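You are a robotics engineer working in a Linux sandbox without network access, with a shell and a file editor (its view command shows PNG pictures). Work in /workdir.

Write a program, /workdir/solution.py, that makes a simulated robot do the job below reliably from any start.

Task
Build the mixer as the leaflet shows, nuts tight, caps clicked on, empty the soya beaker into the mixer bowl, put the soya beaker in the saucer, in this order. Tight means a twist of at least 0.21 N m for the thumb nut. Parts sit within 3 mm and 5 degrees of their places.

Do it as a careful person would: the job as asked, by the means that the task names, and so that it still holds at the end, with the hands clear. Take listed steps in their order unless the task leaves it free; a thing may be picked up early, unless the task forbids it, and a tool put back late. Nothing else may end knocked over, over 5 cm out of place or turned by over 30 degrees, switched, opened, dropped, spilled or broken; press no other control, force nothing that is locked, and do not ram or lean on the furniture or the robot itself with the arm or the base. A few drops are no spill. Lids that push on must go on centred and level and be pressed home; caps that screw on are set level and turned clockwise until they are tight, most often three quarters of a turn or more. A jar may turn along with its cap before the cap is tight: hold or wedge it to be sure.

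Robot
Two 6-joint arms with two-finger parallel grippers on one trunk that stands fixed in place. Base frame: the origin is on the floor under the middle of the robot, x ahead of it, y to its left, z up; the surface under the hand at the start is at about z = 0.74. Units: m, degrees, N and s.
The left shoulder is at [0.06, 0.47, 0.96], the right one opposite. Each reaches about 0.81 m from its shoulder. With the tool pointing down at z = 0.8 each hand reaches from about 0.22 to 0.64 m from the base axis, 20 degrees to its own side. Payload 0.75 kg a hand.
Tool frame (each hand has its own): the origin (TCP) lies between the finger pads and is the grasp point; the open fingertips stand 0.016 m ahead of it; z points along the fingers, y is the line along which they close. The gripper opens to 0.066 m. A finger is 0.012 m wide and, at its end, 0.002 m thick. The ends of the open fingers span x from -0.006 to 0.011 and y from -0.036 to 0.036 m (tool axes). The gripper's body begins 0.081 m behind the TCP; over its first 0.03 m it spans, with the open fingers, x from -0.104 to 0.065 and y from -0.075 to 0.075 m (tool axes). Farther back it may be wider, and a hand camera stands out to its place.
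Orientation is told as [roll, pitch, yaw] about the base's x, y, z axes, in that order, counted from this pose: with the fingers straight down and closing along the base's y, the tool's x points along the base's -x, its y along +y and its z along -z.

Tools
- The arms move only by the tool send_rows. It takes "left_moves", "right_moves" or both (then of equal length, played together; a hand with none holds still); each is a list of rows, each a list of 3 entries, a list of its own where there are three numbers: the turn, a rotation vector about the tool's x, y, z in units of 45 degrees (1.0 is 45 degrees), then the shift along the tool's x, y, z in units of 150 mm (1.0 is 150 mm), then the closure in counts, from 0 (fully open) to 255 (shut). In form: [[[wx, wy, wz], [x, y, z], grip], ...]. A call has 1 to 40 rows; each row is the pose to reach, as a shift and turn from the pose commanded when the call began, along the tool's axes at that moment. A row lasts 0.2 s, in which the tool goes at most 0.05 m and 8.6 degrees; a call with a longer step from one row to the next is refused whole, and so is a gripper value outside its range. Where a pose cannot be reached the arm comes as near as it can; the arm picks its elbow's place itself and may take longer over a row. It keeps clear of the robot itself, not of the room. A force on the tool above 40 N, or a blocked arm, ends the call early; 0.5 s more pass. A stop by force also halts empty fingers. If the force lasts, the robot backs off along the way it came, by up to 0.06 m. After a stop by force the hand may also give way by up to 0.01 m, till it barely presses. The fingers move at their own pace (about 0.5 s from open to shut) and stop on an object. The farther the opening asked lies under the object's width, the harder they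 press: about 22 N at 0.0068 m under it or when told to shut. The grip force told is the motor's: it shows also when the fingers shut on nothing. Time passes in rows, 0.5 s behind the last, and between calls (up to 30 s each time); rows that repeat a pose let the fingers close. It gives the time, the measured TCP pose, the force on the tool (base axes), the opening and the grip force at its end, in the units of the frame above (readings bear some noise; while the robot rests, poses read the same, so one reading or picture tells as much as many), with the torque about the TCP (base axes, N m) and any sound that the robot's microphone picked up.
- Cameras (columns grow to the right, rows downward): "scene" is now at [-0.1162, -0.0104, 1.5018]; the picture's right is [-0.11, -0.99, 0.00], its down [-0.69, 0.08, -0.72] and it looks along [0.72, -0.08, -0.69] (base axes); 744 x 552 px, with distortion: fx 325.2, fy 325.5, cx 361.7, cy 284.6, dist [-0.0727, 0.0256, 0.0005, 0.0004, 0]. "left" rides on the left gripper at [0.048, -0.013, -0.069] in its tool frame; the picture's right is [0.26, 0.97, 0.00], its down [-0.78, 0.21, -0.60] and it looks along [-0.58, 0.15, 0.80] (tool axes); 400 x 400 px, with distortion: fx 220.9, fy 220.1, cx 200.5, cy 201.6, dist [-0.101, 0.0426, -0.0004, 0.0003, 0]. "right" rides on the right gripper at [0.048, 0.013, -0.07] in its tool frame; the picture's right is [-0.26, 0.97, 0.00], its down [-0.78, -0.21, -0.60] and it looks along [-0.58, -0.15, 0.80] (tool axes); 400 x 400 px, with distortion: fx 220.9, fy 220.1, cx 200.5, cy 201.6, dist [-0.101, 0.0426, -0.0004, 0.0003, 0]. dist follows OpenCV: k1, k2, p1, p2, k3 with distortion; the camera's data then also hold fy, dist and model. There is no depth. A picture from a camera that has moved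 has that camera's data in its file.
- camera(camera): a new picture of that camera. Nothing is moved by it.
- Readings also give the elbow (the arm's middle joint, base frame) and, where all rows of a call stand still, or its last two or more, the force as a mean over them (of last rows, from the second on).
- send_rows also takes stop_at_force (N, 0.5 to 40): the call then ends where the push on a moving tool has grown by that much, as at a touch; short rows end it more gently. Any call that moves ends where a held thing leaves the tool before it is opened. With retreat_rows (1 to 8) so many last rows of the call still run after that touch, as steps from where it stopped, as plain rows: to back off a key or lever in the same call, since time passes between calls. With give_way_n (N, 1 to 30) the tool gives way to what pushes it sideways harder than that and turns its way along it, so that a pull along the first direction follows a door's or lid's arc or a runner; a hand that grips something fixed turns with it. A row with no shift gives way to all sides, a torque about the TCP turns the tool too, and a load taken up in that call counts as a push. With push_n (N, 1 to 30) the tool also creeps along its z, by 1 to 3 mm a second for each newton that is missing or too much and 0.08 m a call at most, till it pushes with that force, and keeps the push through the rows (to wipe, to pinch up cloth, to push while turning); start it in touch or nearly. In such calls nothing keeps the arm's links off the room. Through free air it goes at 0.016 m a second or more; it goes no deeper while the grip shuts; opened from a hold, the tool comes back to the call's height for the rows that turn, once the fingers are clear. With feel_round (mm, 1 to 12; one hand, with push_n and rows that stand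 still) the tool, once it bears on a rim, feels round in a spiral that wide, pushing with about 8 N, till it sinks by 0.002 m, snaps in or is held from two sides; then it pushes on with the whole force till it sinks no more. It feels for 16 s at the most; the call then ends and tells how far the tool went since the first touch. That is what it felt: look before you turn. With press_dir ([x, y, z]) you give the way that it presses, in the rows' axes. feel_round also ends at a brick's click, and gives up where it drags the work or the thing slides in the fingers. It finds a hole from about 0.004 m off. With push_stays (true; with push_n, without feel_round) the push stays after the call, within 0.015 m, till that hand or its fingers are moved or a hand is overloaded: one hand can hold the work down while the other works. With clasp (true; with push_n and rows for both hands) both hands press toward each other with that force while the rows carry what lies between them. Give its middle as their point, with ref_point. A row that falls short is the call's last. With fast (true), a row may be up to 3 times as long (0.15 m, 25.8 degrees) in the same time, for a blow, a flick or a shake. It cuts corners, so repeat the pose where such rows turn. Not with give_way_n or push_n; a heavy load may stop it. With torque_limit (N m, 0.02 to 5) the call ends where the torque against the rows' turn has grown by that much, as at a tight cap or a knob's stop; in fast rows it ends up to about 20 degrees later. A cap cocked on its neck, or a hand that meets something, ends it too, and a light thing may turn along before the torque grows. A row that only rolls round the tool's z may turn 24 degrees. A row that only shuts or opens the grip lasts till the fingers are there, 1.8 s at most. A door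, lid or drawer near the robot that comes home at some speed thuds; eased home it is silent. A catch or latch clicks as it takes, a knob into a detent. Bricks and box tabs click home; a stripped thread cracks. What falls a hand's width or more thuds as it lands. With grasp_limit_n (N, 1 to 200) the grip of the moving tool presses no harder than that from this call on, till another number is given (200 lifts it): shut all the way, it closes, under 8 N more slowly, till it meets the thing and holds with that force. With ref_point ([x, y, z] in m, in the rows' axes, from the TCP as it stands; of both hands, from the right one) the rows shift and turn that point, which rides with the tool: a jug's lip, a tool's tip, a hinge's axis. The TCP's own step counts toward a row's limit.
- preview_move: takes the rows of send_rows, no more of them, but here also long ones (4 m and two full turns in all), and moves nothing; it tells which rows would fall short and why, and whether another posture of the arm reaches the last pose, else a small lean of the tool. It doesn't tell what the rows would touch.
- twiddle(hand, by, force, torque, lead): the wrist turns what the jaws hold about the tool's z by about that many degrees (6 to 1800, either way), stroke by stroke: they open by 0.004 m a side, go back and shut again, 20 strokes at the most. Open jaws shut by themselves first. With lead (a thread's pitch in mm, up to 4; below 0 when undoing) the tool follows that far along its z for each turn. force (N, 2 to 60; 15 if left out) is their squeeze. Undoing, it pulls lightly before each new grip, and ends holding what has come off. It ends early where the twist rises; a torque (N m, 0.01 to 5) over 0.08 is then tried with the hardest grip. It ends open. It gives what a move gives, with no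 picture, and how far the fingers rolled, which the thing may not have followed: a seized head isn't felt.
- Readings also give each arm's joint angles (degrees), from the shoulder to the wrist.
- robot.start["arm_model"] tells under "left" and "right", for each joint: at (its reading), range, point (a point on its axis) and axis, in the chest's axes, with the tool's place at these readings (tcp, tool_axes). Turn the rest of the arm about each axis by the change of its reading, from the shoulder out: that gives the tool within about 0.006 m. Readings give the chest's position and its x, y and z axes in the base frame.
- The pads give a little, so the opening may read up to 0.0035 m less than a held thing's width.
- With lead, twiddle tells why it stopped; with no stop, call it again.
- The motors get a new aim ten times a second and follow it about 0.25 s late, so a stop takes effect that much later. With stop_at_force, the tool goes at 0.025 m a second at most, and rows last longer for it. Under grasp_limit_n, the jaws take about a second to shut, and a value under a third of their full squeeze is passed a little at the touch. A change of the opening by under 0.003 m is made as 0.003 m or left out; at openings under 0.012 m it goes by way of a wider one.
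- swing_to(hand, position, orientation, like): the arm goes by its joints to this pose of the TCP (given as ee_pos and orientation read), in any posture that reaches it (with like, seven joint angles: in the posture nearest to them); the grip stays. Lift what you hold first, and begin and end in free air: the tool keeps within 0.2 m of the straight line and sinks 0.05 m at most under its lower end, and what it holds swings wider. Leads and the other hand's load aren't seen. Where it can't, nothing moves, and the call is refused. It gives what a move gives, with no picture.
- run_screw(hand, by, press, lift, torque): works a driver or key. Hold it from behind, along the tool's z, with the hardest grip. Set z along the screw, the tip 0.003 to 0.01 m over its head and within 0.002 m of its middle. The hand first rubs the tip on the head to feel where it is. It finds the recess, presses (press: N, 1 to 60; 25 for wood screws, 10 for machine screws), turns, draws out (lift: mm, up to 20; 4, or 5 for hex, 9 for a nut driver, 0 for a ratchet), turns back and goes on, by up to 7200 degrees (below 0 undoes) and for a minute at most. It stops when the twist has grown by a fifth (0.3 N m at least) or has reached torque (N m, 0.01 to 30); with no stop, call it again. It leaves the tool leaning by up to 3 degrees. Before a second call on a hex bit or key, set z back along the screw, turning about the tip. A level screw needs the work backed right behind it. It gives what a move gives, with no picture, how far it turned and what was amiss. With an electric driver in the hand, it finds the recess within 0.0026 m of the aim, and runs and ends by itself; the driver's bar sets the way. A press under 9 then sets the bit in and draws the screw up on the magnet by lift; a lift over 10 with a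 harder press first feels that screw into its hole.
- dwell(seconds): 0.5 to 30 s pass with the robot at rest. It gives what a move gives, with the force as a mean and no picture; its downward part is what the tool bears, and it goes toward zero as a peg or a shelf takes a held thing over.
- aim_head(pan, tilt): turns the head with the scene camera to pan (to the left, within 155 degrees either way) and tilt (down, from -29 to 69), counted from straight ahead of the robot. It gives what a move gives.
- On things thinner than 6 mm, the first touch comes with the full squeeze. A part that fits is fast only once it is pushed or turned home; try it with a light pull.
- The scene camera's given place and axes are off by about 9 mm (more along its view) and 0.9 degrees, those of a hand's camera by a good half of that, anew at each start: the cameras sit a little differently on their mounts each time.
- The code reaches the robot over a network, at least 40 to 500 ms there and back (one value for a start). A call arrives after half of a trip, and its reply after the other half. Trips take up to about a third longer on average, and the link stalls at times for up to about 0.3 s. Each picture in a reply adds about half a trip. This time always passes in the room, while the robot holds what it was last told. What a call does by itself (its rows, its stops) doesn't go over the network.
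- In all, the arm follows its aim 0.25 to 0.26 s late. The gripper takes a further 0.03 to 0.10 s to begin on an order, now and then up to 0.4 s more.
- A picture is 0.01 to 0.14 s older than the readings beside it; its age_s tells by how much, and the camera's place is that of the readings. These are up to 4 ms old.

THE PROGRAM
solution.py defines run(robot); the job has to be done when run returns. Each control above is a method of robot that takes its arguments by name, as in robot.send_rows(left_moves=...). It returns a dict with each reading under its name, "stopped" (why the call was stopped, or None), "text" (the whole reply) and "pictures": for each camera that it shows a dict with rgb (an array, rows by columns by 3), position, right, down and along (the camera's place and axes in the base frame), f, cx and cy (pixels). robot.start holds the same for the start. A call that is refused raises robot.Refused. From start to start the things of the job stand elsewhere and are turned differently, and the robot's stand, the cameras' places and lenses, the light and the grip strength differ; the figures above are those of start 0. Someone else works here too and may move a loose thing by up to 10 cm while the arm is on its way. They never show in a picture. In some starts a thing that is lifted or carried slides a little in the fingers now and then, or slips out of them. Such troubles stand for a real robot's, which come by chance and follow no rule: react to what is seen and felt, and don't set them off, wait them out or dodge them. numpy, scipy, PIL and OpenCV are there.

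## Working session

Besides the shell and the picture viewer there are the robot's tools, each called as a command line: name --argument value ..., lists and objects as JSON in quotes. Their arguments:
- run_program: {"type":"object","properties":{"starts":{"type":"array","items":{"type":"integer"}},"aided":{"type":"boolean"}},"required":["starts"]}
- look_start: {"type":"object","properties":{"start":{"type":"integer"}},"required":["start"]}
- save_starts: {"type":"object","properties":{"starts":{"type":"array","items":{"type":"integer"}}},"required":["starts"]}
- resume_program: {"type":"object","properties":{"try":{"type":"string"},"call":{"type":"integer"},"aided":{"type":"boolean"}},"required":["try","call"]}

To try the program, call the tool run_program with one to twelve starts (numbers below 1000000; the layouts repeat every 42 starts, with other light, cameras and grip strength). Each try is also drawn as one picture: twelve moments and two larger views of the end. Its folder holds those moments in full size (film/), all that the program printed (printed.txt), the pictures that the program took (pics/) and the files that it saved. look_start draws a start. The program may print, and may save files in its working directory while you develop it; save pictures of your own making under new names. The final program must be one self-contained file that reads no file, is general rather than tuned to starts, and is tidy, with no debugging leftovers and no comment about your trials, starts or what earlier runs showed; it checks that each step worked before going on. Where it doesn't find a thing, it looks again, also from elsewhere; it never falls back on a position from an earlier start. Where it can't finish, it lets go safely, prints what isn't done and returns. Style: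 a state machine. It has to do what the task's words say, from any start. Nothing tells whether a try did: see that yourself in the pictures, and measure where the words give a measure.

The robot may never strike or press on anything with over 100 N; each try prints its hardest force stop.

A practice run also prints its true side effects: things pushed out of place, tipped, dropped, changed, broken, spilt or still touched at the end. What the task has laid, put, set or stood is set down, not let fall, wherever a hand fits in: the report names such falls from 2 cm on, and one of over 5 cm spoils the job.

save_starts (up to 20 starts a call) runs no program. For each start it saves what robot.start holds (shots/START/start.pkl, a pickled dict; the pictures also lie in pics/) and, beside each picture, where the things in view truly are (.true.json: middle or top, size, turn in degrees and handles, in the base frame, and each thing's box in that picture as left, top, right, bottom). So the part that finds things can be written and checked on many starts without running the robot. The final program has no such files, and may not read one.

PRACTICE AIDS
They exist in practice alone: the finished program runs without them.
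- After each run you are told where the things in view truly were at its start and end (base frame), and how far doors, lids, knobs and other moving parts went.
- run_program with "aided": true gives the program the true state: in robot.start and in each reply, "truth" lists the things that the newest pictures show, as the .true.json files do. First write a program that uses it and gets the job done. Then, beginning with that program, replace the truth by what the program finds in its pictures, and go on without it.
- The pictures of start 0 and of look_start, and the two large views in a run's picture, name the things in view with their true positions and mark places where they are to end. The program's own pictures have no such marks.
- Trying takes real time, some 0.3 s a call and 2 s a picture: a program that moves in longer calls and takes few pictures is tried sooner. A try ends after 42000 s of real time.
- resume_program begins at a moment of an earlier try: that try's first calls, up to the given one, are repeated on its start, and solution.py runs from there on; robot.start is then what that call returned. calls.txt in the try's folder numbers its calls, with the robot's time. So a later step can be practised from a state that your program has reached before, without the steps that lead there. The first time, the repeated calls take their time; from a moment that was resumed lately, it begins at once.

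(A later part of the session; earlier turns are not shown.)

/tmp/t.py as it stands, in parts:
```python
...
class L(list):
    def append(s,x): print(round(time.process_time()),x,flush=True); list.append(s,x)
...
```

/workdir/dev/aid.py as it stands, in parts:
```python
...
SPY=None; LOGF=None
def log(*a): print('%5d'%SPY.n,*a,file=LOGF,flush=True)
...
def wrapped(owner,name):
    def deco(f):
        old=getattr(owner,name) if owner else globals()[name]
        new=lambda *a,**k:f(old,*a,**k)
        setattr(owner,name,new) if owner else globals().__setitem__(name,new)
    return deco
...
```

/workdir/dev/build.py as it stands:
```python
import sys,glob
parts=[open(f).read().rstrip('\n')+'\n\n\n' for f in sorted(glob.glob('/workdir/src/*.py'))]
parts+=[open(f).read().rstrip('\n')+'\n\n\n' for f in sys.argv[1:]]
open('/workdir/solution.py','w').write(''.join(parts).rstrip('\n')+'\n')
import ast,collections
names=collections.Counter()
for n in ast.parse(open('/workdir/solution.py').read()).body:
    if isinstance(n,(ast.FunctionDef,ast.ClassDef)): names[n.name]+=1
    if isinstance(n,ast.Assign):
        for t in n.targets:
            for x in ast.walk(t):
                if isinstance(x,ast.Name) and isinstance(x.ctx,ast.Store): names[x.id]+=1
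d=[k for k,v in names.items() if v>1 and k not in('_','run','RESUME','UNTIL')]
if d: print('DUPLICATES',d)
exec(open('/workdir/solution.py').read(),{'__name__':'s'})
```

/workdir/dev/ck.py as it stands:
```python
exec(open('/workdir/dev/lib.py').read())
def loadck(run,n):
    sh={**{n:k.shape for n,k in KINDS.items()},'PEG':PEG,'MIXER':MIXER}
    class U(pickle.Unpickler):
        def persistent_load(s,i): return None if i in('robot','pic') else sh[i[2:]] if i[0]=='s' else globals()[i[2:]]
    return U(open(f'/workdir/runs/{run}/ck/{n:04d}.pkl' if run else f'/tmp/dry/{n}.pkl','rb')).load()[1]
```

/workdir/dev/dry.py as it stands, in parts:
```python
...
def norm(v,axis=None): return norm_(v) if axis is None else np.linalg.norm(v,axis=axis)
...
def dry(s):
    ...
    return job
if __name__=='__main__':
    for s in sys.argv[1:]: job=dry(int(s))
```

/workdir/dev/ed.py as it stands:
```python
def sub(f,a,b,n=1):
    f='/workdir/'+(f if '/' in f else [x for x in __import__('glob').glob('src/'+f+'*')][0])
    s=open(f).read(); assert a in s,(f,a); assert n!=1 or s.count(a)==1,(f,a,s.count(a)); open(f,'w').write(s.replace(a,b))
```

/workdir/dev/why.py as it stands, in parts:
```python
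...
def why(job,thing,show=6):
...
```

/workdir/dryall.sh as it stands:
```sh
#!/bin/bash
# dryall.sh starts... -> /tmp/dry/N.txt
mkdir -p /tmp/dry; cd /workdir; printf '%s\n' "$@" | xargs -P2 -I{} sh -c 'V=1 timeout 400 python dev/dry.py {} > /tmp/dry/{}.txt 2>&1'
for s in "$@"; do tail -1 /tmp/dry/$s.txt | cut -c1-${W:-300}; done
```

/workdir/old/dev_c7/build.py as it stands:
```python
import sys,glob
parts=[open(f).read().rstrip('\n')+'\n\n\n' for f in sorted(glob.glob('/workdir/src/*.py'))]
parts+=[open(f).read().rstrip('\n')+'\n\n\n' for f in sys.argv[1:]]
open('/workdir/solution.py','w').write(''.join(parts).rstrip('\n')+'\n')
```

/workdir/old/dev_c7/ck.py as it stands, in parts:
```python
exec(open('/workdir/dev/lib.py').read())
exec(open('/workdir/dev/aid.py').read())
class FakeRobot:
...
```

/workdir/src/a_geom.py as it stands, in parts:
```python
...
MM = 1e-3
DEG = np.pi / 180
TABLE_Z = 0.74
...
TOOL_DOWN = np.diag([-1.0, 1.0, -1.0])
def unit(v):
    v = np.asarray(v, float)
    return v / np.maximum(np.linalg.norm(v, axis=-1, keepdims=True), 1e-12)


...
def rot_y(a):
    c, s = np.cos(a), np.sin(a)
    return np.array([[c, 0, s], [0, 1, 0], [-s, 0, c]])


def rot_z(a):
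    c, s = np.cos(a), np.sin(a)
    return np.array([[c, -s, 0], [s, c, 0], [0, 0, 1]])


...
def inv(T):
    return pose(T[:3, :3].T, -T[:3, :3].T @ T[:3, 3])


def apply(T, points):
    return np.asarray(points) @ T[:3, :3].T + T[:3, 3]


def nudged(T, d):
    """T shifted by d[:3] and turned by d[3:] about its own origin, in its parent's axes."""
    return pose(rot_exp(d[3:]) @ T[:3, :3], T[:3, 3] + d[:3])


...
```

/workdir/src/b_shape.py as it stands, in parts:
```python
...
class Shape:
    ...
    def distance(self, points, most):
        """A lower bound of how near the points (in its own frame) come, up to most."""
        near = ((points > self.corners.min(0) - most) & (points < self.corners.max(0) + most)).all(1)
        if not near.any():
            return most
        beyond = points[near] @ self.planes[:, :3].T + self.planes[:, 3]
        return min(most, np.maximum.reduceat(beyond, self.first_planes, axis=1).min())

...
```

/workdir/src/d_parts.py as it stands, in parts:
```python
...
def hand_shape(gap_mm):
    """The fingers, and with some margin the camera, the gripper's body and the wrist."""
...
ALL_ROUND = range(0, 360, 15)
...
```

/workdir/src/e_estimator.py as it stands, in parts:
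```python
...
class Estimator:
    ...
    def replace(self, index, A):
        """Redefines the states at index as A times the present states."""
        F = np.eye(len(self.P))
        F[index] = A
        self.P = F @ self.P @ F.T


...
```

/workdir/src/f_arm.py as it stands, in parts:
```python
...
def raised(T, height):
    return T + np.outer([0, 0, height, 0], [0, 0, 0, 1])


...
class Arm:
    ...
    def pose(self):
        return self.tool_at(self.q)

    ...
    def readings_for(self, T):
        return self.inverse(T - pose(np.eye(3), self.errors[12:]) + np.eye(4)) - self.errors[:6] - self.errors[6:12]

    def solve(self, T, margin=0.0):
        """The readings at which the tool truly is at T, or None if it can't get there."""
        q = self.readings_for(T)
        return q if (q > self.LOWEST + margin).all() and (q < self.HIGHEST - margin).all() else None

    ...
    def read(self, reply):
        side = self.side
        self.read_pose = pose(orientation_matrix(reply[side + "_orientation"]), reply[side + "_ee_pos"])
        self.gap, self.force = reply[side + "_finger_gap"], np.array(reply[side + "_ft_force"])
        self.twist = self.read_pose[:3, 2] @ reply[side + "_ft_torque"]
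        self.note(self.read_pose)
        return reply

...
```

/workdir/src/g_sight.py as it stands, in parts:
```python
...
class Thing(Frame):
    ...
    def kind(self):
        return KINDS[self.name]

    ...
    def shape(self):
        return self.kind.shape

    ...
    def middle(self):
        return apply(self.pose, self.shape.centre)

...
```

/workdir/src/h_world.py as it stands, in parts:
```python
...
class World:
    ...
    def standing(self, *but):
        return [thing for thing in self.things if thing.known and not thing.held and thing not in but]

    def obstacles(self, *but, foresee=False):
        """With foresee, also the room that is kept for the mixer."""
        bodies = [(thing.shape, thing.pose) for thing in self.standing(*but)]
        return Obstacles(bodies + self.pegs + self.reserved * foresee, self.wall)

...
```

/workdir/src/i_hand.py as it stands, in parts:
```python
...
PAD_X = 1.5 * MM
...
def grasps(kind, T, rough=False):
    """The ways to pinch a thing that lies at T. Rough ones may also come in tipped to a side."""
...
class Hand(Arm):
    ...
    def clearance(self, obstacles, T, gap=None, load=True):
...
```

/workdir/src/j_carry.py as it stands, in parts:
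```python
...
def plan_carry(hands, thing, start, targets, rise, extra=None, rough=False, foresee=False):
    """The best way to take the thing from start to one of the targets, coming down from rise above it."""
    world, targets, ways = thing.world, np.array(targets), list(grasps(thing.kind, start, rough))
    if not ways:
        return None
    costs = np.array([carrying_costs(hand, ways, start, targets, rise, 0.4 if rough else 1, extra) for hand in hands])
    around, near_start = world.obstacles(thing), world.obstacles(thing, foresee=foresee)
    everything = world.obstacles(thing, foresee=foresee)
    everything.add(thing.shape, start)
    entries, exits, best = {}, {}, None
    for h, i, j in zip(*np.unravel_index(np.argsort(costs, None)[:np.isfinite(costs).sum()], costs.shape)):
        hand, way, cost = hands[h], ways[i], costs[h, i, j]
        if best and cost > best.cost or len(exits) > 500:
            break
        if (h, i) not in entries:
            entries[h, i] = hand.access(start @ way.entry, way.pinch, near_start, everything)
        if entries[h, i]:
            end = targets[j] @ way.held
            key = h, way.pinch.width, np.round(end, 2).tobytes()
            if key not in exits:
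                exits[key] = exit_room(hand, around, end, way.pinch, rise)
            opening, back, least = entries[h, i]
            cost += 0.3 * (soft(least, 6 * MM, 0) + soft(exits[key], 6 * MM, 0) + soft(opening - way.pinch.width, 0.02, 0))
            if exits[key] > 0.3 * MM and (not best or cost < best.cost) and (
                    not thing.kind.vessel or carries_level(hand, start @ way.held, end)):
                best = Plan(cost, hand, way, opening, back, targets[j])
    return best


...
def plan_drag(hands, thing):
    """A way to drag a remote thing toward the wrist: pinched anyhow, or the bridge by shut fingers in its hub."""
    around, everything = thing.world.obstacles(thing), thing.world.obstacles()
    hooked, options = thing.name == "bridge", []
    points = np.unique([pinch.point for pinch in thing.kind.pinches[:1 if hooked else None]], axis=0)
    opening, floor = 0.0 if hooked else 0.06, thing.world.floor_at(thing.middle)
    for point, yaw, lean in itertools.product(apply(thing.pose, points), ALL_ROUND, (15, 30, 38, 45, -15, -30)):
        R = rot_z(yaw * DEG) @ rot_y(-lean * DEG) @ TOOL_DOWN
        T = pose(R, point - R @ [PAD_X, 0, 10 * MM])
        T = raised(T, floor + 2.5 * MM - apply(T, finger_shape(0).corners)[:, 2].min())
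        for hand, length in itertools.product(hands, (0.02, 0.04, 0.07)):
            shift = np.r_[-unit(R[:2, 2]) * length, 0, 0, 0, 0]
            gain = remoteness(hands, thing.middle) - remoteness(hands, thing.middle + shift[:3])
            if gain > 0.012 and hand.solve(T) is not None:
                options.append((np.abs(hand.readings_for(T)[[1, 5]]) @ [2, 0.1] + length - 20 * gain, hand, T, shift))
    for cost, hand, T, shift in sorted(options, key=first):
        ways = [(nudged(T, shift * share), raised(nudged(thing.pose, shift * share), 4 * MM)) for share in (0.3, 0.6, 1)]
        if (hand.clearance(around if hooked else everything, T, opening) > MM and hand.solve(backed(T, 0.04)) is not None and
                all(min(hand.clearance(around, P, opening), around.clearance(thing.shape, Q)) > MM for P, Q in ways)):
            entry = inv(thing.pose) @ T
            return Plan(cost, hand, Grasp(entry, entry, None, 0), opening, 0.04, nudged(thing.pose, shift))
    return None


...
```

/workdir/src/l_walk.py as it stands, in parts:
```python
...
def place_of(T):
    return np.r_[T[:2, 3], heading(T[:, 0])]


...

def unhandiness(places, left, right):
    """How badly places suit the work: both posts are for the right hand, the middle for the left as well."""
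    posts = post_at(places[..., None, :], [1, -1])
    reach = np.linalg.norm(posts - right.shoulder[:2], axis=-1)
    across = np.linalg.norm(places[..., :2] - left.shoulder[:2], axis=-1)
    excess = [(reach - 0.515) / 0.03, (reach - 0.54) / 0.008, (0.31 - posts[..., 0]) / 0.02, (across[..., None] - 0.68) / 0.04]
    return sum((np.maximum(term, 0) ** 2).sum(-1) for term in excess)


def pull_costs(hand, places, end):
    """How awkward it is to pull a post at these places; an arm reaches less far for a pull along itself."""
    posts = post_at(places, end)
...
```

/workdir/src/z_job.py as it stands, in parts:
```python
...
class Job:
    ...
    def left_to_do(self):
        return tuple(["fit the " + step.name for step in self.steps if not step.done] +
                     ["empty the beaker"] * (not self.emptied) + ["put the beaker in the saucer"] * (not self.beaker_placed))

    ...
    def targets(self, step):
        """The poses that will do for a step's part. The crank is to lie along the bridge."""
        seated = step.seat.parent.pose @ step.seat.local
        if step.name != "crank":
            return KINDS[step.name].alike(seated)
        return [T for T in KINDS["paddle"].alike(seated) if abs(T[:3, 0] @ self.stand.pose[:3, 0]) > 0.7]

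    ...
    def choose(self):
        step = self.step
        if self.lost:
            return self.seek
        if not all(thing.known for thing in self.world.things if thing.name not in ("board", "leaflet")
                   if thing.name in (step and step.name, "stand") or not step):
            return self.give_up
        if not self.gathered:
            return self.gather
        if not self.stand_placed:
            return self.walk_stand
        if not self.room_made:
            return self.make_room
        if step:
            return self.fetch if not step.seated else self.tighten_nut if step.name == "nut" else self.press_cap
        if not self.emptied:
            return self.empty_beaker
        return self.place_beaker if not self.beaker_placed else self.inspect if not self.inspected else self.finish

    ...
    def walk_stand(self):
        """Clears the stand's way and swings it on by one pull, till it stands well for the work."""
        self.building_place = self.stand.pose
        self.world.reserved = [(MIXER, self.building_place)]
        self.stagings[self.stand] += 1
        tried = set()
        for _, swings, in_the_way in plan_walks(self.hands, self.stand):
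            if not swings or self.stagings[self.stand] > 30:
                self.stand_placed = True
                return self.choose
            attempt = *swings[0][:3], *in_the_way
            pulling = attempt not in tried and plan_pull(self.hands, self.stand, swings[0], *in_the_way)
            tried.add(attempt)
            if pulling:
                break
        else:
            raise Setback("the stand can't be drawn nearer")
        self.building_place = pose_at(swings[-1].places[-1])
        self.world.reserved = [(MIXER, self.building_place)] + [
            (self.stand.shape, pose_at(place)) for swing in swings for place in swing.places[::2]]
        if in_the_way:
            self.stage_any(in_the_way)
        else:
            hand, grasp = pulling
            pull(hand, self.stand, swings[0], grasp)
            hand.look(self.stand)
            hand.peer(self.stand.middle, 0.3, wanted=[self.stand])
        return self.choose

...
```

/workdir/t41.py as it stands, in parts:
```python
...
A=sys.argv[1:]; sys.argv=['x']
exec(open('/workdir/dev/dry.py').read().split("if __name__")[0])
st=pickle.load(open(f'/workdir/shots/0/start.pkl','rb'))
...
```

```bash
cd /workdir && sed -i 's/apply(T, finger_shape(0).corners)/apply(T, hand_shape(0).corners)/' src/j_carry.py && ./dryall.sh 12 16 29 34 15 ; F=1 ./dryall.sh 5 22 35; head -1 /tmp/dry/{12,16,29,34,15}.txt | cut -c1-250;  python dev/why.py 5:nut 22:crank_cap | cut -c1-200
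```

```text
12 OK t28 rows 4665 [ 409 -134  132] pulls 1 moves 3 ['beaker:l4.7>(324,282)']
16 FAIL5 t57 rows 3489 [ 464 -123  -50] pulls 4 moves 2  fetch/clear_round: the crank can't be taken
29 OK t41 rows 5289 [ 417 -123  -43] pulls 4 moves 3 ['beaker:l4.8>(352,299)']
34 FAIL13 t1 rows 823 [ 575  -28 -150] pulls 0 moves -1  gather/drag_in/drag/move: a straight move is out of reach
15 OK t55 rows 5206 [ 430 -101  132] pulls 3 moves 5 
5 FAIL13 t17 rows 472 [551 -82  61] pulls 0 moves 0  walk_stand/stage_any: the nut can't be moved
22 FAIL13 t16 rows 489 [ 535  -78 -107] pulls 0 moves 0  walk_stand/stage_any: the crank cap can't be moved
35 OK t24 rows 4437 [ 428 -117  126] pulls 2 moves 1 ['beaker:l4.8>(364,308)']
==> /tmp/dry/12.txt <==
    bridge:r1.9>(500,-528) pullr41 nut:r1.1>(452,-468) bowl:l0.2 paddle:r0.0 sleeve:r0.0 sleeve:r0.0 bridge:r0.2 bush:r0.2 nut:r0.4 nut:r0.3 crank:r0.7 crank_cap:r1.9 shaft_cap:r2.7>(480,-450) shaft_cap:r2.2 beaker:l4.7>(324,282)

==> /tmp/dry/16.txt <==
    bridge:r1.0>(572,-456) shaft_cap:r0.5>(512,-576) bush:r0.6>(344,-203) pullr-17 pullr32c pulll32 pullr-11 bowl:l1.4 paddle:r0.4 sleeve:r0.1 sleeve:r0.1 bridge:r0.2 bush:r0.3 nut:r0.4 nut:r0.3 ! ! !

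==> /tmp/dry/29.txt <==
    drag_bridge_l70 bridge:r1.0>(440,-468) paddle:r0.4>(560,-324) pulll-17c pulll11 pullr-32 pullr-24 crank_cap:r2.9>(560,-595) bowl:l0.2 paddle:r0.0 sleeve:r0.0 sleeve:r0.0 bridge:r0.3 bush:r0.3 nut:r0.4 nut:r0.3 crank:r0.2 crank_cap:r1.8 shaft_cap:

==> /tmp/dry/34.txt <==
    drag_crank cap_r70 ! drag_crank cap_r70 ! drag_crank cap_r70 !

==> /tmp/dry/15.txt <==
    nut:r0.5>(488,-564) crank_cap:r2.1>(500,-499) paddle:r0.1>(512,-348) pullr6 pulll41 pullr11 bridge:r1.9>(608,-480) crank:r1.6>(432,-294) bowl:l0.2 paddle:r0.0 sleeve:r0.1 sleeve:r0.0 bridge:r0.2 bush:r0.3 nut:r0.3 nut:r0.3 crank:r0.2 crank_cap:r1
== 5
nut [ 338. -279.  747.] z [0. 0. 1.] x [-0.97  0.26  0.  ] near: [('board', 35), ('sleeve', 61)] wall 412
left 264 0
right 264 245
    lean15 w28 p[0. 0. 7.] q[ 40  30 113 -11  50 -27] over-29(j5) clear2.5(table) acc=(0.0475, 0.04, np.float64(0.0025151309865976135))
    lean15 w28 p[0. 0. 7.] q[ 42  29 115 -15  47 -37] over-26(j5) clear2.5(table) acc=(0.0475, 0.04, np.float64(0.0025151309865976135))
    lean0 w28 p[0. 0. 7.] q[ 35  24 123   0  33 -70] over-12(j5) clear2.1(trunk/forearm) acc=None
    lean15 w28 p[0. 0. 7.] q[ 43  27 118 -20  43 -47] over-23(j5) clear2.5(table) acc=(0.0475, 0.04, np.float64(0.0025151309865976135))
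nut [275. -84. 755.] z [-0.68  0.2   0.71] x [-0.68  0.2  -0.71] near: [] wall 607
left 22 12
    lean0 w28 p[0. 0. 7.] q[-69  67  35   0  79 128] over2(j2) clear2.6(trunk/forearm) acc=-
    lean0 w28 p[0. 0. 7.] q[-69  68  33   0  80 -52] over3(j2) clear8.6(trunk/forearm) acc=-
    lean15 w28 p[0. 0. 7.] q[-73  57  55  14  60 -63] over-7(j2) clear-11.5(trunk/forearm) acc=-
    lean15 w28 p[0. 0. 7.] q[-73  57  55  14  60 117] over-7(j2) clear-28.7(trunk/forearm) acc=-
right 22 22
    lean0 w28 p[0. 0. 7.] q[61 35 97  0 47 77] over-27(j5) clear8.6(trunk/forearm) acc=(0.0475, 0.04, np.float64(0.008552131240637029))
    lean15 w28 p[0. 0. 7.] q[54 38 93 17 55 60] over-26(j2) clear10.2(table) acc=(0.0475, 0.04, np.float64(0.010152241357159086))
    lean0 w28 p[0. 0. 7.] q[  61   35   98    0   47 -102] over-27(j5) clear2.6(trunk/forearm) acc=(0.0475, 0.04, np.float64(0.0026371103705615795))
    lean15 w28 p[0. 0. 7.] q[  54   38   93   17   55 -120] over-26(j2) clear8.8(table) acc=(0.0475, 0.04, np.float64(0.008832264227136344))
== 22
crank cap [ 451. -274.  751.] z [-0.24  0.97  0.  ] x [-0.  0. -1.] near: [('stand', 44), ('board', 32), ('bridge', 40), ('sleeve', 55), ('sleeve', 75), ('shaft cap', 93), ('paddle', 40)] wall 399
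left 88 0
right 88 71
    lean44 w38 p[ 0.  0. 19.] q[  32   37   96  -14   51 -153] over-12(j6) clear-6.0(stand) acc=-
    lean0 w38 p[ 0.  0. 19.] q[  27   35   99    0   46 -167] over2(j6) clear-6.0(stand) acc=-
    lean53 w21 p[ 0.  0. 24.] q[   5   47   98   60   65 -141] over-18(j2) clear-12.0(trunk/forearm) acc=-
    lean44 w38 p[ 0.  0. 19.] q[ 21  35 100  16  44  -4] over-24(j5) clear-13.6(paddle) acc=-
```

```bash
cd /workdir && cat > /tmp/e.py <<'EOF'
exec(open('dev/ed.py').read())
sub('j_carry','if gain > 0.012 and hand.solve(T) is not None:','if gain > 0.012 and hand.solve(T) is not None and hand.solve(nudged(T, shift), DEG) is not None:')
sub('j_carry','''            end = targets[j] @ way.held
''','''            end = raised(targets[j] @ way.held, 2 * MM * rough)
''')
EOF
python /tmp/e.py; cat > /tmp/a.py <<'EOF'
exec(open('/workdir/dev/dry.py').read().replace("if __name__=='__main__':","if 0:"))
def explain(job):
    thing=job.world['crank']; hands=job.hands; W=job.world; around, everything = W.obstacles(thing), W.obstacles(); n=0
    print('stand',place_of(job.stand.pose))
    for point, yaw, lean in itertools.product(apply(thing.pose, np.unique([p.point for p in thing.kind.pinches],axis=0)), ALL_ROUND, (30, 38, 45,50,55)):
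        R = rot_z(yaw * DEG) @ rot_y(-lean * DEG) @ TOOL_DOWN; T = pose(R, point - R @ [PAD_X, 0, 10 * MM]); T = raised(T, TABLE_Z + 2.5 * MM - apply(T, hand_shape(0).corners)[:, 2].min()); h=job.right; q=h.readings_for(T)/DEG
        if q[1]<70 and abs(q[5])<168:
            sh=hand_shape(60); cs={o.name:sh.distance(apply(inv(T)@o.pose,o.shape.cloud),.03) for o in W.standing()}; k=min(cs,key=cs.get)
            print((point*1e3).round(),yaw,lean,q.round(),'z%.0f'%(T[2,3]*1e3),k,'%.1f'%(cs[k]*1e3),'%.1f'%(1e3*h.clearance(everything,T,.06)))
STOP='walk_stand'; explain(dry(16)); STOP='make_room'; explain(dry(16))
EOF
python /tmp/a.py
```

```text
16 FAIL13 t1 rows 239 [501 -26 -85] pulls 0 moves -1 
stand [ 0.501 -0.026 -1.484]
[665. -94. 747.] 0 55 [ 41.  70.  45. -64.  37.  85.] z767 stand -5.5 -5.5
[665. -94. 747.] 15 45 [ 36.  67.  47. -34.  27.  46.] z760 stand -27.6 -27.6
[665. -94. 747.] 15 50 [ 37.  65.  53. -51.  21.  63.] z760 stand -42.5 -42.5
[665. -94. 747.] 15 55 [ 37.  64.  58. -74.  19.  86.] z767 stand -44.1 -44.1
[665. -94. 747.] 30 38 [32. 68. 41. -3. 33.  4.] z761 stand -5.3 -5.3
[665. -94. 747.] 30 45 [32. 65. 52. -5. 19.  6.] z760 stand -25.7 -25.7
[665. -94. 747.] 30 50 [ 32.  63.  57. -11.  10.  12.] z760 stand -30.6 -30.6
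[665. -94. 747.] 30 55 [ 32.  62.  62. -60.   2.  62.] z767 stand -30.6 -30.6
[665. -94. 747.] 45 38 [ 29.  70.  37.  16.  37. -26.] z761 stand 4.0 2.5
[665. -94. 747.] 45 45 [ 28.  66.  49.  30.  24. -39.] z760 stand -0.4 -0.4
[665. -94. 747.] 45 50 [ 28.  65.  55.  48.  17. -58.] z760 stand -6.6 -6.6
[665. -94. 747.] 45 55 [ 28.  63.  59.  75.  15. -85.] z767 stand -7.1 -7.1
[665. -94. 747.] 60 50 [ 24.  70.  44.  53.  34. -72.] z760 stand -6.0 -6.0
[665. -94. 747.] 60 55 [ 24.  68.  49.  66.  32. -86.] z767 stand -6.6 -6.6
[665. -94. 749.] 0 55 [ 41.  70.  45. -64.  37.  85.] z767 stand -5.5 -5.5
[665. -94. 749.] 15 45 [ 36.  67.  47. -34.  27.  46.] z760 stand -27.6 -27.6
[665. -94. 749.] 15 50 [ 37.  65.  53. -51.  21.  63.] z760 stand -42.5 -42.5
[665. -94. 749.] 15 55 [ 37.  64.  58. -74.  19.  86.] z767 stand -44.1 -44.1
[665. -94. 749.] 30 38 [32. 68. 41. -3. 33.  4.] z761 stand -5.3 -5.3
[665. -94. 749.] 30 45 [32. 65. 52. -5. 19.  6.] z760 stand -25.7 -25.7
[665. -94. 749.] 30 50 [ 32.  63.  57. -11.  10.  12.] z760 stand -30.6 -30.6
[665. -94. 749.] 30 55 [ 32.  62.  62. -60.   2.  62.] z767 stand -30.6 -30.6
[665. -94. 749.] 45 38 [ 29.  70.  37.  16.  37. -26.] z761 stand 4.0 2.5
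[665. -94. 749.] 45 45 [ 28.  66.  49.  30.  24. -39.] z760 stand -0.4 -0.4
[665. -94. 749.] 45 50 [ 28.  65.  55.  48.  17. -58.] z760 stand -6.6 -6.6
[665. -94. 749.] 45 55 [ 28.  63.  59.  75.  15. -85.] z767 stand -7.1 -7.1
[665. -94. 749.] 60 50 [ 24.  70.  44.  53.  34. -72.] z760 stand -6.0 -6.0
[665. -94. 749.] 60 55 [ 24.  68.  49.  66.  32. -86.] z767 stand -6.6 -6.6
[669. -70. 747.] 15 55 [ 39.  68.  49. -62.  22.  74.] z767 stand -22.0 -22.0
[669. -70. 747.] 30 45 [34. 69. 42. -7. 24.  9.] z760 stand -18.7 -18.7
[669. -70. 747.] 30 50 [ 34.  67.  49. -13.  14.  16.] z760 stand -37.0 -37.0
[669. -70. 747.] 30 55 [ 34.  65.  55. -34.   6.  37.] z767 stand -43.1 -43.1
[669. -70. 747.] 45 50 [ 30.  68.  47.  36.  20. -44.] z760 stand -6.2 -6.2
[669. -70. 747.] 45 55 [ 30.  66.  52.  60.  14. -68.] z767 stand -6.8 -6.8
[669. -70. 749.] 15 55 [ 39.  68.  49. -62.  22.  74.] z767 stand -22.0 -22.0
[669. -70. 749.] 30 45 [34. 69. 42. -7. 24.  9.] z760 stand -18.7 -18.7
[669. -70. 749.] 30 50 [ 34.  67.  49. -13.  14.  16.] z760 stand -37.0 -37.0
[669. -70. 749.] 30 55 [ 34.  65.  55. -34.   6.  37.] z767 stand -43.1 -43.1
[669. -70. 749.] 45 50 [ 30.  68.  47.  36.  20. -44.] z760 stand -6.2 -6.2
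[669. -70. 749.] 45 55 [ 30.  66.  52.  60.  14. -68.] z767 stand -6.8 -6.8
16 FAIL13 t51 rows 1515 [ 464 -123  -50] pulls 4 moves 2 
stand [ 0.464 -0.123 -0.866]
[665. -94. 747.] 0 55 [ 41.  70.  45. -64.  37.  85.] z767 stand -6.7 -6.7
[665. -94. 747.] 15 45 [ 36.  67.  47. -34.  27.  46.] z760 crank -0.6 -0.6
[665. -94. 747.] 15 50 [ 37.  65.  53. -51.  21.  63.] z760 stand -6.5 -6.5
[665. -94. 747.] 15 55 [ 37.  64.  58. -74.  19.  86.] z767 stand -7.1 -7.1
[665. -94. 747.] 30 38 [32. 68. 41. -3. 33.  4.] z761 stand -0.3 -0.3
[665. -94. 747.] 30 45 [32. 65. 52. -5. 19.  6.] z760 stand -11.3 -11.3
[665. -94. 747.] 30 50 [ 32.  63.  57. -11.  10.  12.] z760 stand -11.3 -11.3
[665. -94. 747.] 30 55 [ 32.  62.  62. -60.   2.  62.] z767 stand -11.3 -11.3
[665. -94. 747.] 45 38 [ 29.  70.  37.  16.  37. -26.] z761 stand 4.3 2.5
[665. -94. 747.] 45 45 [ 28.  66.  49.  30.  24. -39.] z760 stand -20.6 -20.6
[665. -94. 747.] 45 50 [ 28.  65.  55.  48.  17. -58.] z760 stand -38.7 -38.7
[665. -94. 747.] 45 55 [ 28.  63.  59.  75.  15. -85.] z767 stand -45.2 -45.2
[665. -94. 747.] 60 50 [ 24.  70.  44.  53.  34. -72.] z760 stand -16.3 -16.3
[665. -94. 747.] 60 55 [ 24.  68.  49.  66.  32. -86.] z767 stand -16.3 -16.3
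[665. -94. 749.] 0 55 [ 41.  70.  45. -64.  37.  85.] z767 stand -6.7 -6.7
[665. -94. 749.] 15 45 [ 36.  67.  47. -34.  27.  46.] z760 crank -0.6 -0.6
[665. -94. 749.] 15 50 [ 37.  65.  53. -51.  21.  63.] z760 stand -6.5 -6.5
[665. -94. 749.] 15 55 [ 37.  64.  58. -74.  19.  86.] z767 stand -7.1 -7.1
[665. -94. 749.] 30 38 [32. 68. 41. -3. 33.  4.] z761 stand -0.3 -0.3
[665. -94. 749.] 30 45 [32. 65. 52. -5. 19.  6.] z760 stand -11.3 -11.3
[665. -94. 749.] 30 50 [ 32.  63.  57. -11.  10.  12.] z760 stand -11.3 -11.3
[665. -94. 749.] 30 55 [ 32.  62.  62. -60.   2.  62.] z767 stand -11.3 -11.3
[665. -94. 749.] 45 38 [ 29.  70.  37.  16.  37. -26.] z761 stand 4.3 2.5
[665. -94. 749.] 45 45 [ 28.  66.  49.  30.  24. -39.] z760 stand -20.6 -20.6
[665. -94. 749.] 45 50 [ 28.  65.  55.  48.  17. -58.] z760 stand -38.7 -38.7
[665. -94. 749.] 45 55 [ 28.  63.  59.  75.  15. -85.] z767 stand -45.2 -45.2
[665. -94. 749.] 60 50 [ 24.  70.  44.  53.  34. -72.] z760 stand -16.3 -16.3
[665. -94. 749.] 60 55 [ 24.  68.  49.  66.  32. -86.] z767 stand -16.3 -16.3
[669. -70. 747.] 15 55 [ 39.  68.  49. -62.  22.  74.] z767 stand -0.2 -0.2
[669. -70. 747.] 30 45 [34. 69. 42. -7. 24.  9.] z760 crank -1.3 -1.3
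[669. -70. 747.] 30 50 [ 34.  67.  49. -13.  14.  16.] z760 crank -2.2 -2.2
[669. -70. 747.] 30 55 [ 34.  65.  55. -34.   6.  37.] z767 stand -1.0 -1.0
[669. -70. 747.] 45 50 [ 30.  68.  47.  36.  20. -44.] z760 stand -26.4 -26.4
[669. -70. 747.] 45 55 [ 30.  66.  52.  60.  14. -68.] z767 stand -30.6 -30.6
[669. -70. 749.] 15 55 [ 39.  68.  49. -62.  22.  74.] z767 stand -0.2 -0.2
[669. -70. 749.] 30 45 [34. 69. 42. -7. 24.  9.] z760 crank -1.3 -1.3
[669. -70. 749.] 30 50 [ 34.  67.  49. -13.  14.  16.] z760 crank -2.2 -2.2
[669. -70. 749.] 30 55 [ 34.  65.  55. -34.   6.  37.] z767 stand -1.0 -1.0
[669. -70. 749.] 45 50 [ 30.  68.  47.  36.  20. -44.] z760 stand -26.4 -26.4
[669. -70. 749.] 45 55 [ 30.  66.  52.  60.  14. -68.] z767 stand -30.6 -30.6
```

```bash
cd /workdir && cat > /tmp/e.py <<'EOF'
exec(open('dev/ed.py').read())
sub('l_walk','''def unhandiness(places, left, right):
    """How badly places suit the work: both posts are for the right hand, the middle for the left as well."""
''','''def unhandiness(places, left, right):
    """How badly places suit the work: both posts are for the right hand, the middle for the left as well,
    and no post is to stand where the wrist must be to get at a far part."""
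''')
sub('l_walk','''(across[..., None] - 0.68) / 0.04]
''','''(across[..., None] - 0.68) / 0.04]
    for thing in right.world.standing():
        outward = (thing.middle - right.shoulder)[:2]
        if thing.kind.pinches and thing.middle[1] < 0 and norm(outward) > 0.68:
            excess.append((0.125 - np.linalg.norm(posts - thing.middle[:2] + 0.14 * unit(outward), axis=-1)) / 0.015)
''')
sub('z_job','''                self.stand_placed = True
''','''                self.stand_placed, self.gathered = True, False
''')
EOF
python /tmp/e.py; ./dryall.sh 16 34 5 9;  head -1 /tmp/dry/{16,34,5,9}.txt | cut -c1-250
```

```text
16 FAIL5 t128 rows 4026 [ 462 -143  -47] pulls 6 moves 4 ['bowl:l5.5>(488,107)'] fetch/clear_round: the crank can't be taken
34 OK t110 rows 5633 [ 460 -113  133] pulls 7 moves 2 ['beaker:l5.2>(375,353)']
5 OK t55 rows 5054 [ 415 -119  -46] pulls 4 moves 3 
9 OK t73 rows 5218 [ 465 -155  -51] pulls 3 moves 4 ['bowl:l5.3>(512,83)', 'beaker:r5.9>(379,163)']
==> /tmp/dry/16.txt <==
    bridge:r1.1>(572,-456) nut:r0.5>(500,-420) shaft_cap:r0.4>(500,-588) bush:r0.6>(500,-360) pullr-17c pullr32 pulll41 pullr6 pullr-17c pullr-6 bowl:l5.5>(488,107) bowl:r0.5 paddle:r0.4 sleeve:r0.0 sleeve:r0.0 bridge:r0.2 bush:r0.2 nut:r0.3 nut:r0.3

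==> /tmp/dry/34.txt <==
    drag_crank cap_r70 bridge:r0.7>(476,-552) bush:r0.5>(584,-480) pullr-32c pullr32c pullr-11 pullr6 pullr-24 pullr-17 pullr-32 bowl:l0.5 paddle:r0.5 sleeve:r0.1 sleeve:r0.1 bridge:r0.3 bush:r0.2 nut:r0.4 nut:r0.3 crank:r0.2 crank_cap:r1.9 shaft_cap

==> /tmp/dry/5.txt <==
    bridge:r1.9>(464,-444) nut:r2.2>(548,-312) pullr-32c pullr-24 pullr-41 pullr-11 bowl:l0.2 paddle:r0.1 sleeve:r0.0 sleeve:r0.0 bridge:r0.2 bush:r0.3 nut:r0.4 nut:r0.3 crank:r0.3 crank_cap:r2.8>(497,-511) crank_cap:r2.1 shaft_cap:r0.3 beaker:l4.4>(

==> /tmp/dry/9.txt <==
    bridge:r0.7>(548,-492) nut:r0.8>(476,-456) pulll32c pullr-32 pullr-6 bowl:l5.3>(512,83) bowl:r1.0 paddle:r1.5 sleeve:r0.0 sleeve:r0.0 bridge:r0.2 bush:r0.3 nut:r0.4 nut:r0.3 crank:r0.4 crank_cap:r2.4 shaft_cap:r1.4 beaker:r5.9>(379,163) beaker:l0
```

```bash
cd /workdir && cat dev/aid.py | cut -c1-260; cat dev/x.py; cat lg.py
```

```text
import pickle,os,io,time,sys,traceback
np.set_printoptions(precision=1,suppress=True,linewidth=200)
NAMES={'mixer stand':'stand','mixer bowl':'bowl','mixer paddle':'paddle','mixer bridge':'bridge','long sleeve':'sleeve','shaft bush':'bush','mixer crank':'crank','thumb nut':'nut','shaft cap':'shaft cap','crank cap':'crank cap','soya beaker':'beaker','saucer':
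RESUME=None; UNTIL=None
class Spy:
    def __init__(self,robot): self.r=robot; self.start=robot.start; self.Refused=robot.Refused; self.n=0; self.t=0; self.last=None; self.truth=None
    def __getattr__(self,name):
        f=getattr(self.r,name)
        def g(**k):
            self.n+=1; r=f(**k); self.t=r.get('t',self.t)
            if name!='camera': self.last=r
            else: self.truth=r.get('truth')
            ex={a:b for a,b in r.items() if not a.startswith(('left','right','chest','head','stop')) and a not in('t','text','truth','pictures') and b}
            if ex: log('   ++',str(ex)[:200])
            if r.get('stopped') and 'torque_limit' not in k: log('   !!',r['stopped'][11:90])
            return r
        return g
SPY=None; LOGF=None
def log(*a): print('%5d'%SPY.n,*a,file=LOGF,flush=True)
def save(name,obj):
    class P(pickle.Pickler):
        def persistent_id(s,o):
            if o is SPY: return 'robot'
            if isinstance(o,Picture): return 'pic'
            if isinstance(o,type) and globals().get(o.__name__) is o and o.__module__==Spy.__module__: return 'c:'+o.__name__
            if isinstance(o,Shape): return 's:'+next(n for n,x in shapes().items() if x is o)
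    with open(f'ck/{name}.pkl','wb') as f: P(f).dump((SPY.n,obj))
def shapes(): return {**{n:k.shape for n,k in KINDS.items()},'PEG':PEG,'MIXER':MIXER}
def load(path):
    class U(pickle.Unpickler):
        def persistent_load(s,i): return SPY if i=='robot' else None if i=='pic' else shapes()[i[2:]] if i[0]=='s' else globals()[i[2:]]
    SPY.n,obj=U(open(path,'rb')).load()
    for t in obj.world.things: t.__dict__.setdefault('stuck',0)
    for t in obj.steps: t.__dict__.setdefault('presses',0)
    for t in obj.hands: t.__dict__.setdefault('clicked',False)
    return obj
def show(view,things,name):
    z=2; im=np.clip(view.level*np.array([200,180,150])*0.9,0,255).astype(np.uint8)[:,:,::-1]; im=cv2.resize(np.ascontiguousarray(im),None,fx=z,fy=z,interpolation=cv2.INTER_CUBIC)
    for t,ok in things.items():
        c=Contour(view,t.shape,inv(view.pose)@t.pose,blockers_for(t,view.pose))
        for u,v in np.round((c.pixels[::2]+.5)*z-.5).astype(int): im[v:v+2,u:u+2]=(255,0,255) if ok else (0,0,255)
    cv2.putText(im,name,(5,25),0,.9,(0,255,255),2); cv2.imwrite('look/'+name+'.jpg',im)
def wrapped(owner,name):
    def deco(f):
        old=getattr(owner,name) if owner else globals()[name]
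        new=lambda *a,**k:f(old,*a,**k)
        setattr(owner,name,new) if owner else globals().__setitem__(name,new)
    return deco
LOOKLOG=[]; FITS={}
@wrapped(Fit,'__init__')
def _(old,self,picture,shape,*a,**k):
    old(self,picture,shape,*a,**k); FITS[id(shape)]=max(FITS.get(id(shape),0),self.support)
@wrapped(Hand,'look')
def _(old,self,*w,**k):
    FITS.clear(); r=old(self,*w,**k); show(self.view,self.seen,'%04d'%SPY.n); v=self.view
    LOOKLOG.append(dict(n=SPY.n,side=self.side,q=v.q,gap=v.gap,cam=v.pose,key=int(v.rgb.astype(np.int64).sum()),tc=v.rgb[9,9]/np.maximum(v.level[9,9],1e-9),wanted=[t.name for t in w],seen=[(t.name,ok) for t,ok in self.seen.items()],truth=SPY.truth,est=[(t.name
    bad=['%s:%s %.2f'%(t.name,ok,FITS.get(id(t.shape),0)) for t,ok in self.seen.items() if ok is False or (not ok and t in w)]
    if bad: log('   look',*bad)
    return r
@wrapped(None,'pick_up')
def _(old,thing,plan):
    log('  pick',thing.name,plan.hand.side,'cost %.1f lean %d w %.0f'%(plan.cost,plan.grasp.lean,plan.grasp.pinch.width*1e3),thing.middle*1e3,'->',plan.target[:3,3]*1e3); old(thing,plan); log('   gap %.1f'%(plan.hand.gap*1e3),'in hand',(thing.local-inv(plan.gr
@wrapped(None,'pull')
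def _(old,hand,stand,drag,grasp):
    p0=place_of(stand.pose); old(hand,stand,drag,grasp); log('  pull',hand.side,drag.end,round(drag.turn/DEG),p0*[1e3,1e3,57.3],'want',drag.places[-1]*[1e3,1e3,57.3],'guess',place_of(stand.pose)*[1e3,1e3,57.3])
@wrapped(None,'find')
def _(old,thing,*a):
    r=old(thing,*a)
    if not r or thing.merit<.7 or JOB.surveys>1 or len(a)>1: log('  find',thing.name,r,'%.2f'%thing.merit,thing.middle*1e3)
    return r
@wrapped(None,'make_out')
def _(old,thing,views):
    r=old(thing,views); show(views[-1],{thing:r},'%04dm'%SPY.n); log('  make_out',thing.name,r,'%.2f'%thing.merit,'axis',thing.pose[:3,2]*10); return r
def at(F): return (F.thing.pose-F.seat.parent.pose@F.local)[:3,3]*1e3
Fitting.pecked=lambda F,entry:log('   peck off',F.offset[:2]*1e3,'at',at(F))
@wrapped(Fitting,'rattle')
def _(old,F,*a,**k): h=F.height; old(F,*a,**k); log('   rattle %.1f'%(h*1e3),at(F))
@wrapped(Fitting,'let_go')
def _(old,F):
    a=at(F); r=old(F); log('   let go at',a,'seen',r,(F.thing.local-F.seat.local)[:3,3]*1e3); return r
@wrapped(Arm,'bear')
def _(old,h,q,force,point):
    r=old(h,q,force,point); log('    bear',force,'at',apply(h.pose,point)*1e3,'read',h.force,'gap %.1f'%(h.gap*1e3)); return r
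@wrapped(Arm,'send')
def _(old,h,c,**o):
    q=h.q[5]; r=old(h,c,**o)
    if 'torque_limit' in o: log('    stroke %.0f twist %.2f gap %.1f'%((h.q[5]-q)/DEG,h.twist,h.gap*1e3),h.stopped and h.stopped[:30] or '')
    return r
@wrapped(Arm,'relax')
def _(old,h,*a):
    if h.twist<-.25: log('    final twist %.2f'%h.twist)
    return old(h,*a)
def run(robot):
    global SPY,LOGF,JOB
    SPY=Spy(robot); LOGF=open('dev.log','w'); os.makedirs('ck',exist_ok=True); os.makedirs('look',exist_ok=True)
    if RESUME: JOB=job=load(RESUME); state=job.choose
    else: JOB=job=Job(SPY); state=job.wake
    try:
        while state:
            if state.__name__=='choose': save('%04d'%SPY.n,job)
            else: log('== %s'%state.__name__,'(%s)'%(job.left_to_do() or [''])[0],'t %.0f'%SPY.t)
            if UNTIL and UNTIL(job,state): break
            try: state=state()
            except (Setback,robot.Refused) as e:
                log('SETBACK',e,'/'.join(f.name for f in traceback.extract_tb(e.__traceback__)[1:] if f.name not in('<lambda>','_')))
                job.setbacks[job.left_to_do()[:1]]+=1; state=job.recover if job.setbacks[job.left_to_do()[:1]]<min(MOST_SETBACKS,6) else job.give_up
    except Exception: log(traceback.format_exc()); print('CRASH')
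    pickle.dump(LOOKLOG,open('looks.pkl','wb'))
    log('stand',place_of(job.stand.pose)*[1e3,1e3,57.3],'t %.0f'%SPY.t,'setbacks',sum(job.setbacks.values()))
RESUME='/workdir/runs/046_start7/ck/1373.pkl'
def UNTIL(job,state): return sum(job.setbacks.values())>8
"""lg.py run [from [to]] : compact log"""
import sys,re
L=open(f'runs/{sys.argv[1]}/dev.log').read().splitlines(); a=int(sys.argv[2]) if len(sys.argv)>2 else 0; b=int(sys.argv[3]) if len(sys.argv)>3 else 1e9
full=len(sys.argv)>4; out=[]; run=[]
def flush():
    global run
    if run:
        k=run[0][1]
        if k=='stroke': out.append(f'{run[0][0]}  strokes '+' '.join('/'.join(x[2].split()[2:5:2]) for x in run))
        elif k=='peck': out.append(f'{run[0][0]}  {len(run)} pecks, last '+run[-1][2].split('peck')[1])
        else: out.append(f'{run[0][0]}  {len(run)} {k}, last '+run[-1][2].split(k)[1])
    run=[]
for l in L:
    m=re.match(r'\s*(\d+)\s+(\S+)',l)
    if not m: out.append(l); continue
    n,k=int(m[1]),m[2]
    if not a<=n<=b or "{'stops so far'" in l and l.count(':')==1: continue
    l=re.sub(r'\s+',' ',l).strip().replace('[ ','[').replace(' ]',']')
    if k in('stroke','peck','bear','rattle') and not full:
        if run and run[0][1]!=k: flush()
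        run.append((n,k,l)); continue
    flush(); out.append(l[:150])
flush(); print('\n'.join(out))
```

```bash
cd /workdir && sed -i "s/log('  pull',hand.side,drag.end,round(drag.turn\/DEG),/log('  pull',hand.side,drag.end,round(drag.turn\/DEG),'creep'*bool(drag.creep),/" dev/aid.py && python - <<'EOF'
s=open('/workdir/dev/aid.py').read()
s=s.replace("@wrapped(None,'find')","""@wrapped(None,'drag')
def _(old,thing,plan):
    log('  drag',thing.name,plan.hand.side,thing.pose[:3,3]*1e3,'->',plan.target[:3,3]*1e3); old(thing,plan)
@wrapped(None,'find')""")
s=s.replace("    for t in obj.hands: t.__dict__.setdefault('clicked',False)\n","    for t in obj.hands: t.__dict__.setdefault('clicked',False)\n    obj.__dict__.setdefault('gathered',True)\n")
s=s.replace("else: log('== %s'%state.__name__,'(%s)'%(job.left_to_do() or [''])[0],'t %.0f'%SPY.t)","else: log('== %s'%state.__name__,'(%s)'%(job.left_to_do() or [''])[0],'t %.0f'%SPY.t,*[place_of(job.stand.pose)*[1e3,1e3,57.3]]*(state.__name__=='walk_stand'))")
open('/workdir/dev/aid.py','w').write(s)
EOF
python dev/build.py dev/aid.py
```

```text
(no output)
```

run_program --starts '[76,71]' --aided true

```text
start 76: the program ran to its end; ended at 2974 s after 1407 calls; force stops 0; side effects: none; picture: runs/051_start76/film.png
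truly, at the start (base frame, m): mixer stand middle [0.575, -0.028, 0.808], turned -150.0 degrees; mixer bowl middle [0.626, 0.318, 0.776], turned 116.0 degrees; mixer paddle middle [0.68, -0.298, 0.807], turned 5.0 degrees; mixer bridge middle [0.347, 0.021, 0.745], turned -97.0 degrees; long sleeve middle [0.438, -0.285, 0.795], turned -90.0 degrees; long sleeve middle [0.438, -0.345, 0.795], turned -90.0 degrees; shaft bush middle [0.326, -0.174, 0.75], turned 55.0 degrees; mixer crank middle [0.519, -0.384, 0.757], turned -69.0 degrees; thumb nut middle [0.615, -0.408, 0.747], turned -156.0 degrees; thumb nut middle [0.332, -0.466, 0.747], turned 134.0 degrees; shaft cap middle [0.515, -0.475, 0.748], turned 131.0 degrees; crank cap middle [0.761, -0.421, 0.751], turned -52.0 degrees; soya beaker middle [0.441, 0.194, 0.783], turned 64.0 degrees; saucer top [0.375, 0.353, 0.744], turned -80.0 degrees; saucer middle [0.375, 0.353, 0.746], turned -80.0 degrees; peg board middle [0.41, -0.36, 0.753], turned -90.0 degrees
truly, at the end (base frame, m): mixer stand middle [0.453, -0.114, 0.808], turned 133.0 degrees; mixer bowl middle [0.451, -0.114, 0.79], turned 69.0 degrees; mixer paddle middle [0.452, -0.113, 0.825], turned 50.0 degrees; mixer bridge middle [0.453, -0.114, 0.854], turned -47.0 degrees; long sleeve middle [0.369, -0.022, 0.801], turned -63.0 degrees; long sleeve middle [0.538, -0.205, 0.801], turned -80.0 degrees; shaft bush middle [0.453, -0.113, 0.859], turned 56.0 degrees; mixer crank middle [0.479, -0.135, 0.885], turned -41.0 degrees; thumb nut middle [0.368, -0.022, 0.866], turned -152.0 degrees; thumb nut middle [0.538, -0.206, 0.866], turned 179.0 degrees; shaft cap middle [0.453, -0.113, 0.89], turned 165.0 degrees; crank cap middle [0.506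, -0.159, 0.898], turned 114.0 degrees; soya beaker middle [0.376, 0.353, 0.787], turned 77.0 degrees; saucer top [0.375, 0.353, 0.744], turned -80.0 degrees; saucer middle [0.375, 0.353, 0.746], turned -80.0 degrees; peg board middle [0.409, -0.361, 0.753], turned -90.0 degrees
The job is done.

start 71: the program ran to its end; ended at 1716 s after 835 calls; force stops 2, the hardest at 42 N; side effects: none; picture: runs/051_start71/film.png
truly, at the start (base frame, m): mixer stand middle [0.476, -0.018, 0.808], turned 19.0 degrees; mixer bowl middle [0.535, 0.269, 0.776], turned -83.0 degrees; mixer paddle middle [0.486, -0.255, 0.807], turned 29.0 degrees; mixer bridge middle [0.224, -0.015, 0.745], turned -91.0 degrees; long sleeve middle [0.345, -0.309, 0.795], turned -88.0 degrees; long sleeve middle [0.348, -0.369, 0.795], turned -88.0 degrees; shaft bush middle [0.324, -0.489, 0.758], turned -84.0 degrees; mixer crank middle [0.544, -0.444, 0.757], turned 163.0 degrees; thumb nut middle [0.287, -0.401, 0.755], turned -30.0 degrees; thumb nut middle [0.497, -0.53, 0.747], turned -3.0 degrees; shaft cap middle [0.278, -0.21, 0.748], turned 100.0 degrees; crank cap middle [0.34, -0.211, 0.751], turned 119.0 degrees; soya beaker middle [0.388, 0.189, 0.783], turned -176.0 degrees; saucer top [0.352, 0.299, 0.744], turned -82.0 degrees; saucer middle [0.352, 0.299, 0.746], turned -82.0 degrees; peg board middle [0.321, -0.385, 0.753], turned -88.0 degrees
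truly, at the end (base frame, m): mixer stand middle [0.397, -0.13, 0.808], turned -42.0 degrees; mixer bowl middle [0.399, -0.129, 0.79], turned 142.0 degrees; mixer paddle middle [0.399, -0.129, 0.825], turned 46.0 degrees; mixer bridge middle [0.398, -0.13, 0.854], turned 138.0 degrees; long sleeve middle [0.305, -0.047, 0.801], turned -50.0 degrees; long sleeve middle [0.49, -0.214, 0.801], turned -64.0 degrees; shaft bush middle [0.399, -0.13, 0.859], turned -11.0 degrees; mixer crank middle [0.373, -0.105, 0.883], turned 136.0 degrees; thumb nut middle [0.49, -0.214, 0.866], turned -16.0 degrees; thumb nut middle [0.305, -0.046, 0.866], turned 8.0 degrees; shaft cap middle [0.473, -0.459, 0.748], turned 56.0 degrees; crank cap middle [0.343, -0.21, 0.751], turned 27.0 degrees; soya beaker middle [0.388, 0.189, 0.783], turned -176.0 degrees; saucer top [0.352, 0.299, 0.744], turned -82.0 degrees; peg board middle [0.319, -0.386, 0.753], turned -87.0 degrees; saucer middle [0.352, 0.299, 0.746], turned -82.0 degrees
Not done: fit the crank cap, fit the shaft cap, empty the beaker, put the beaker in the saucer
```

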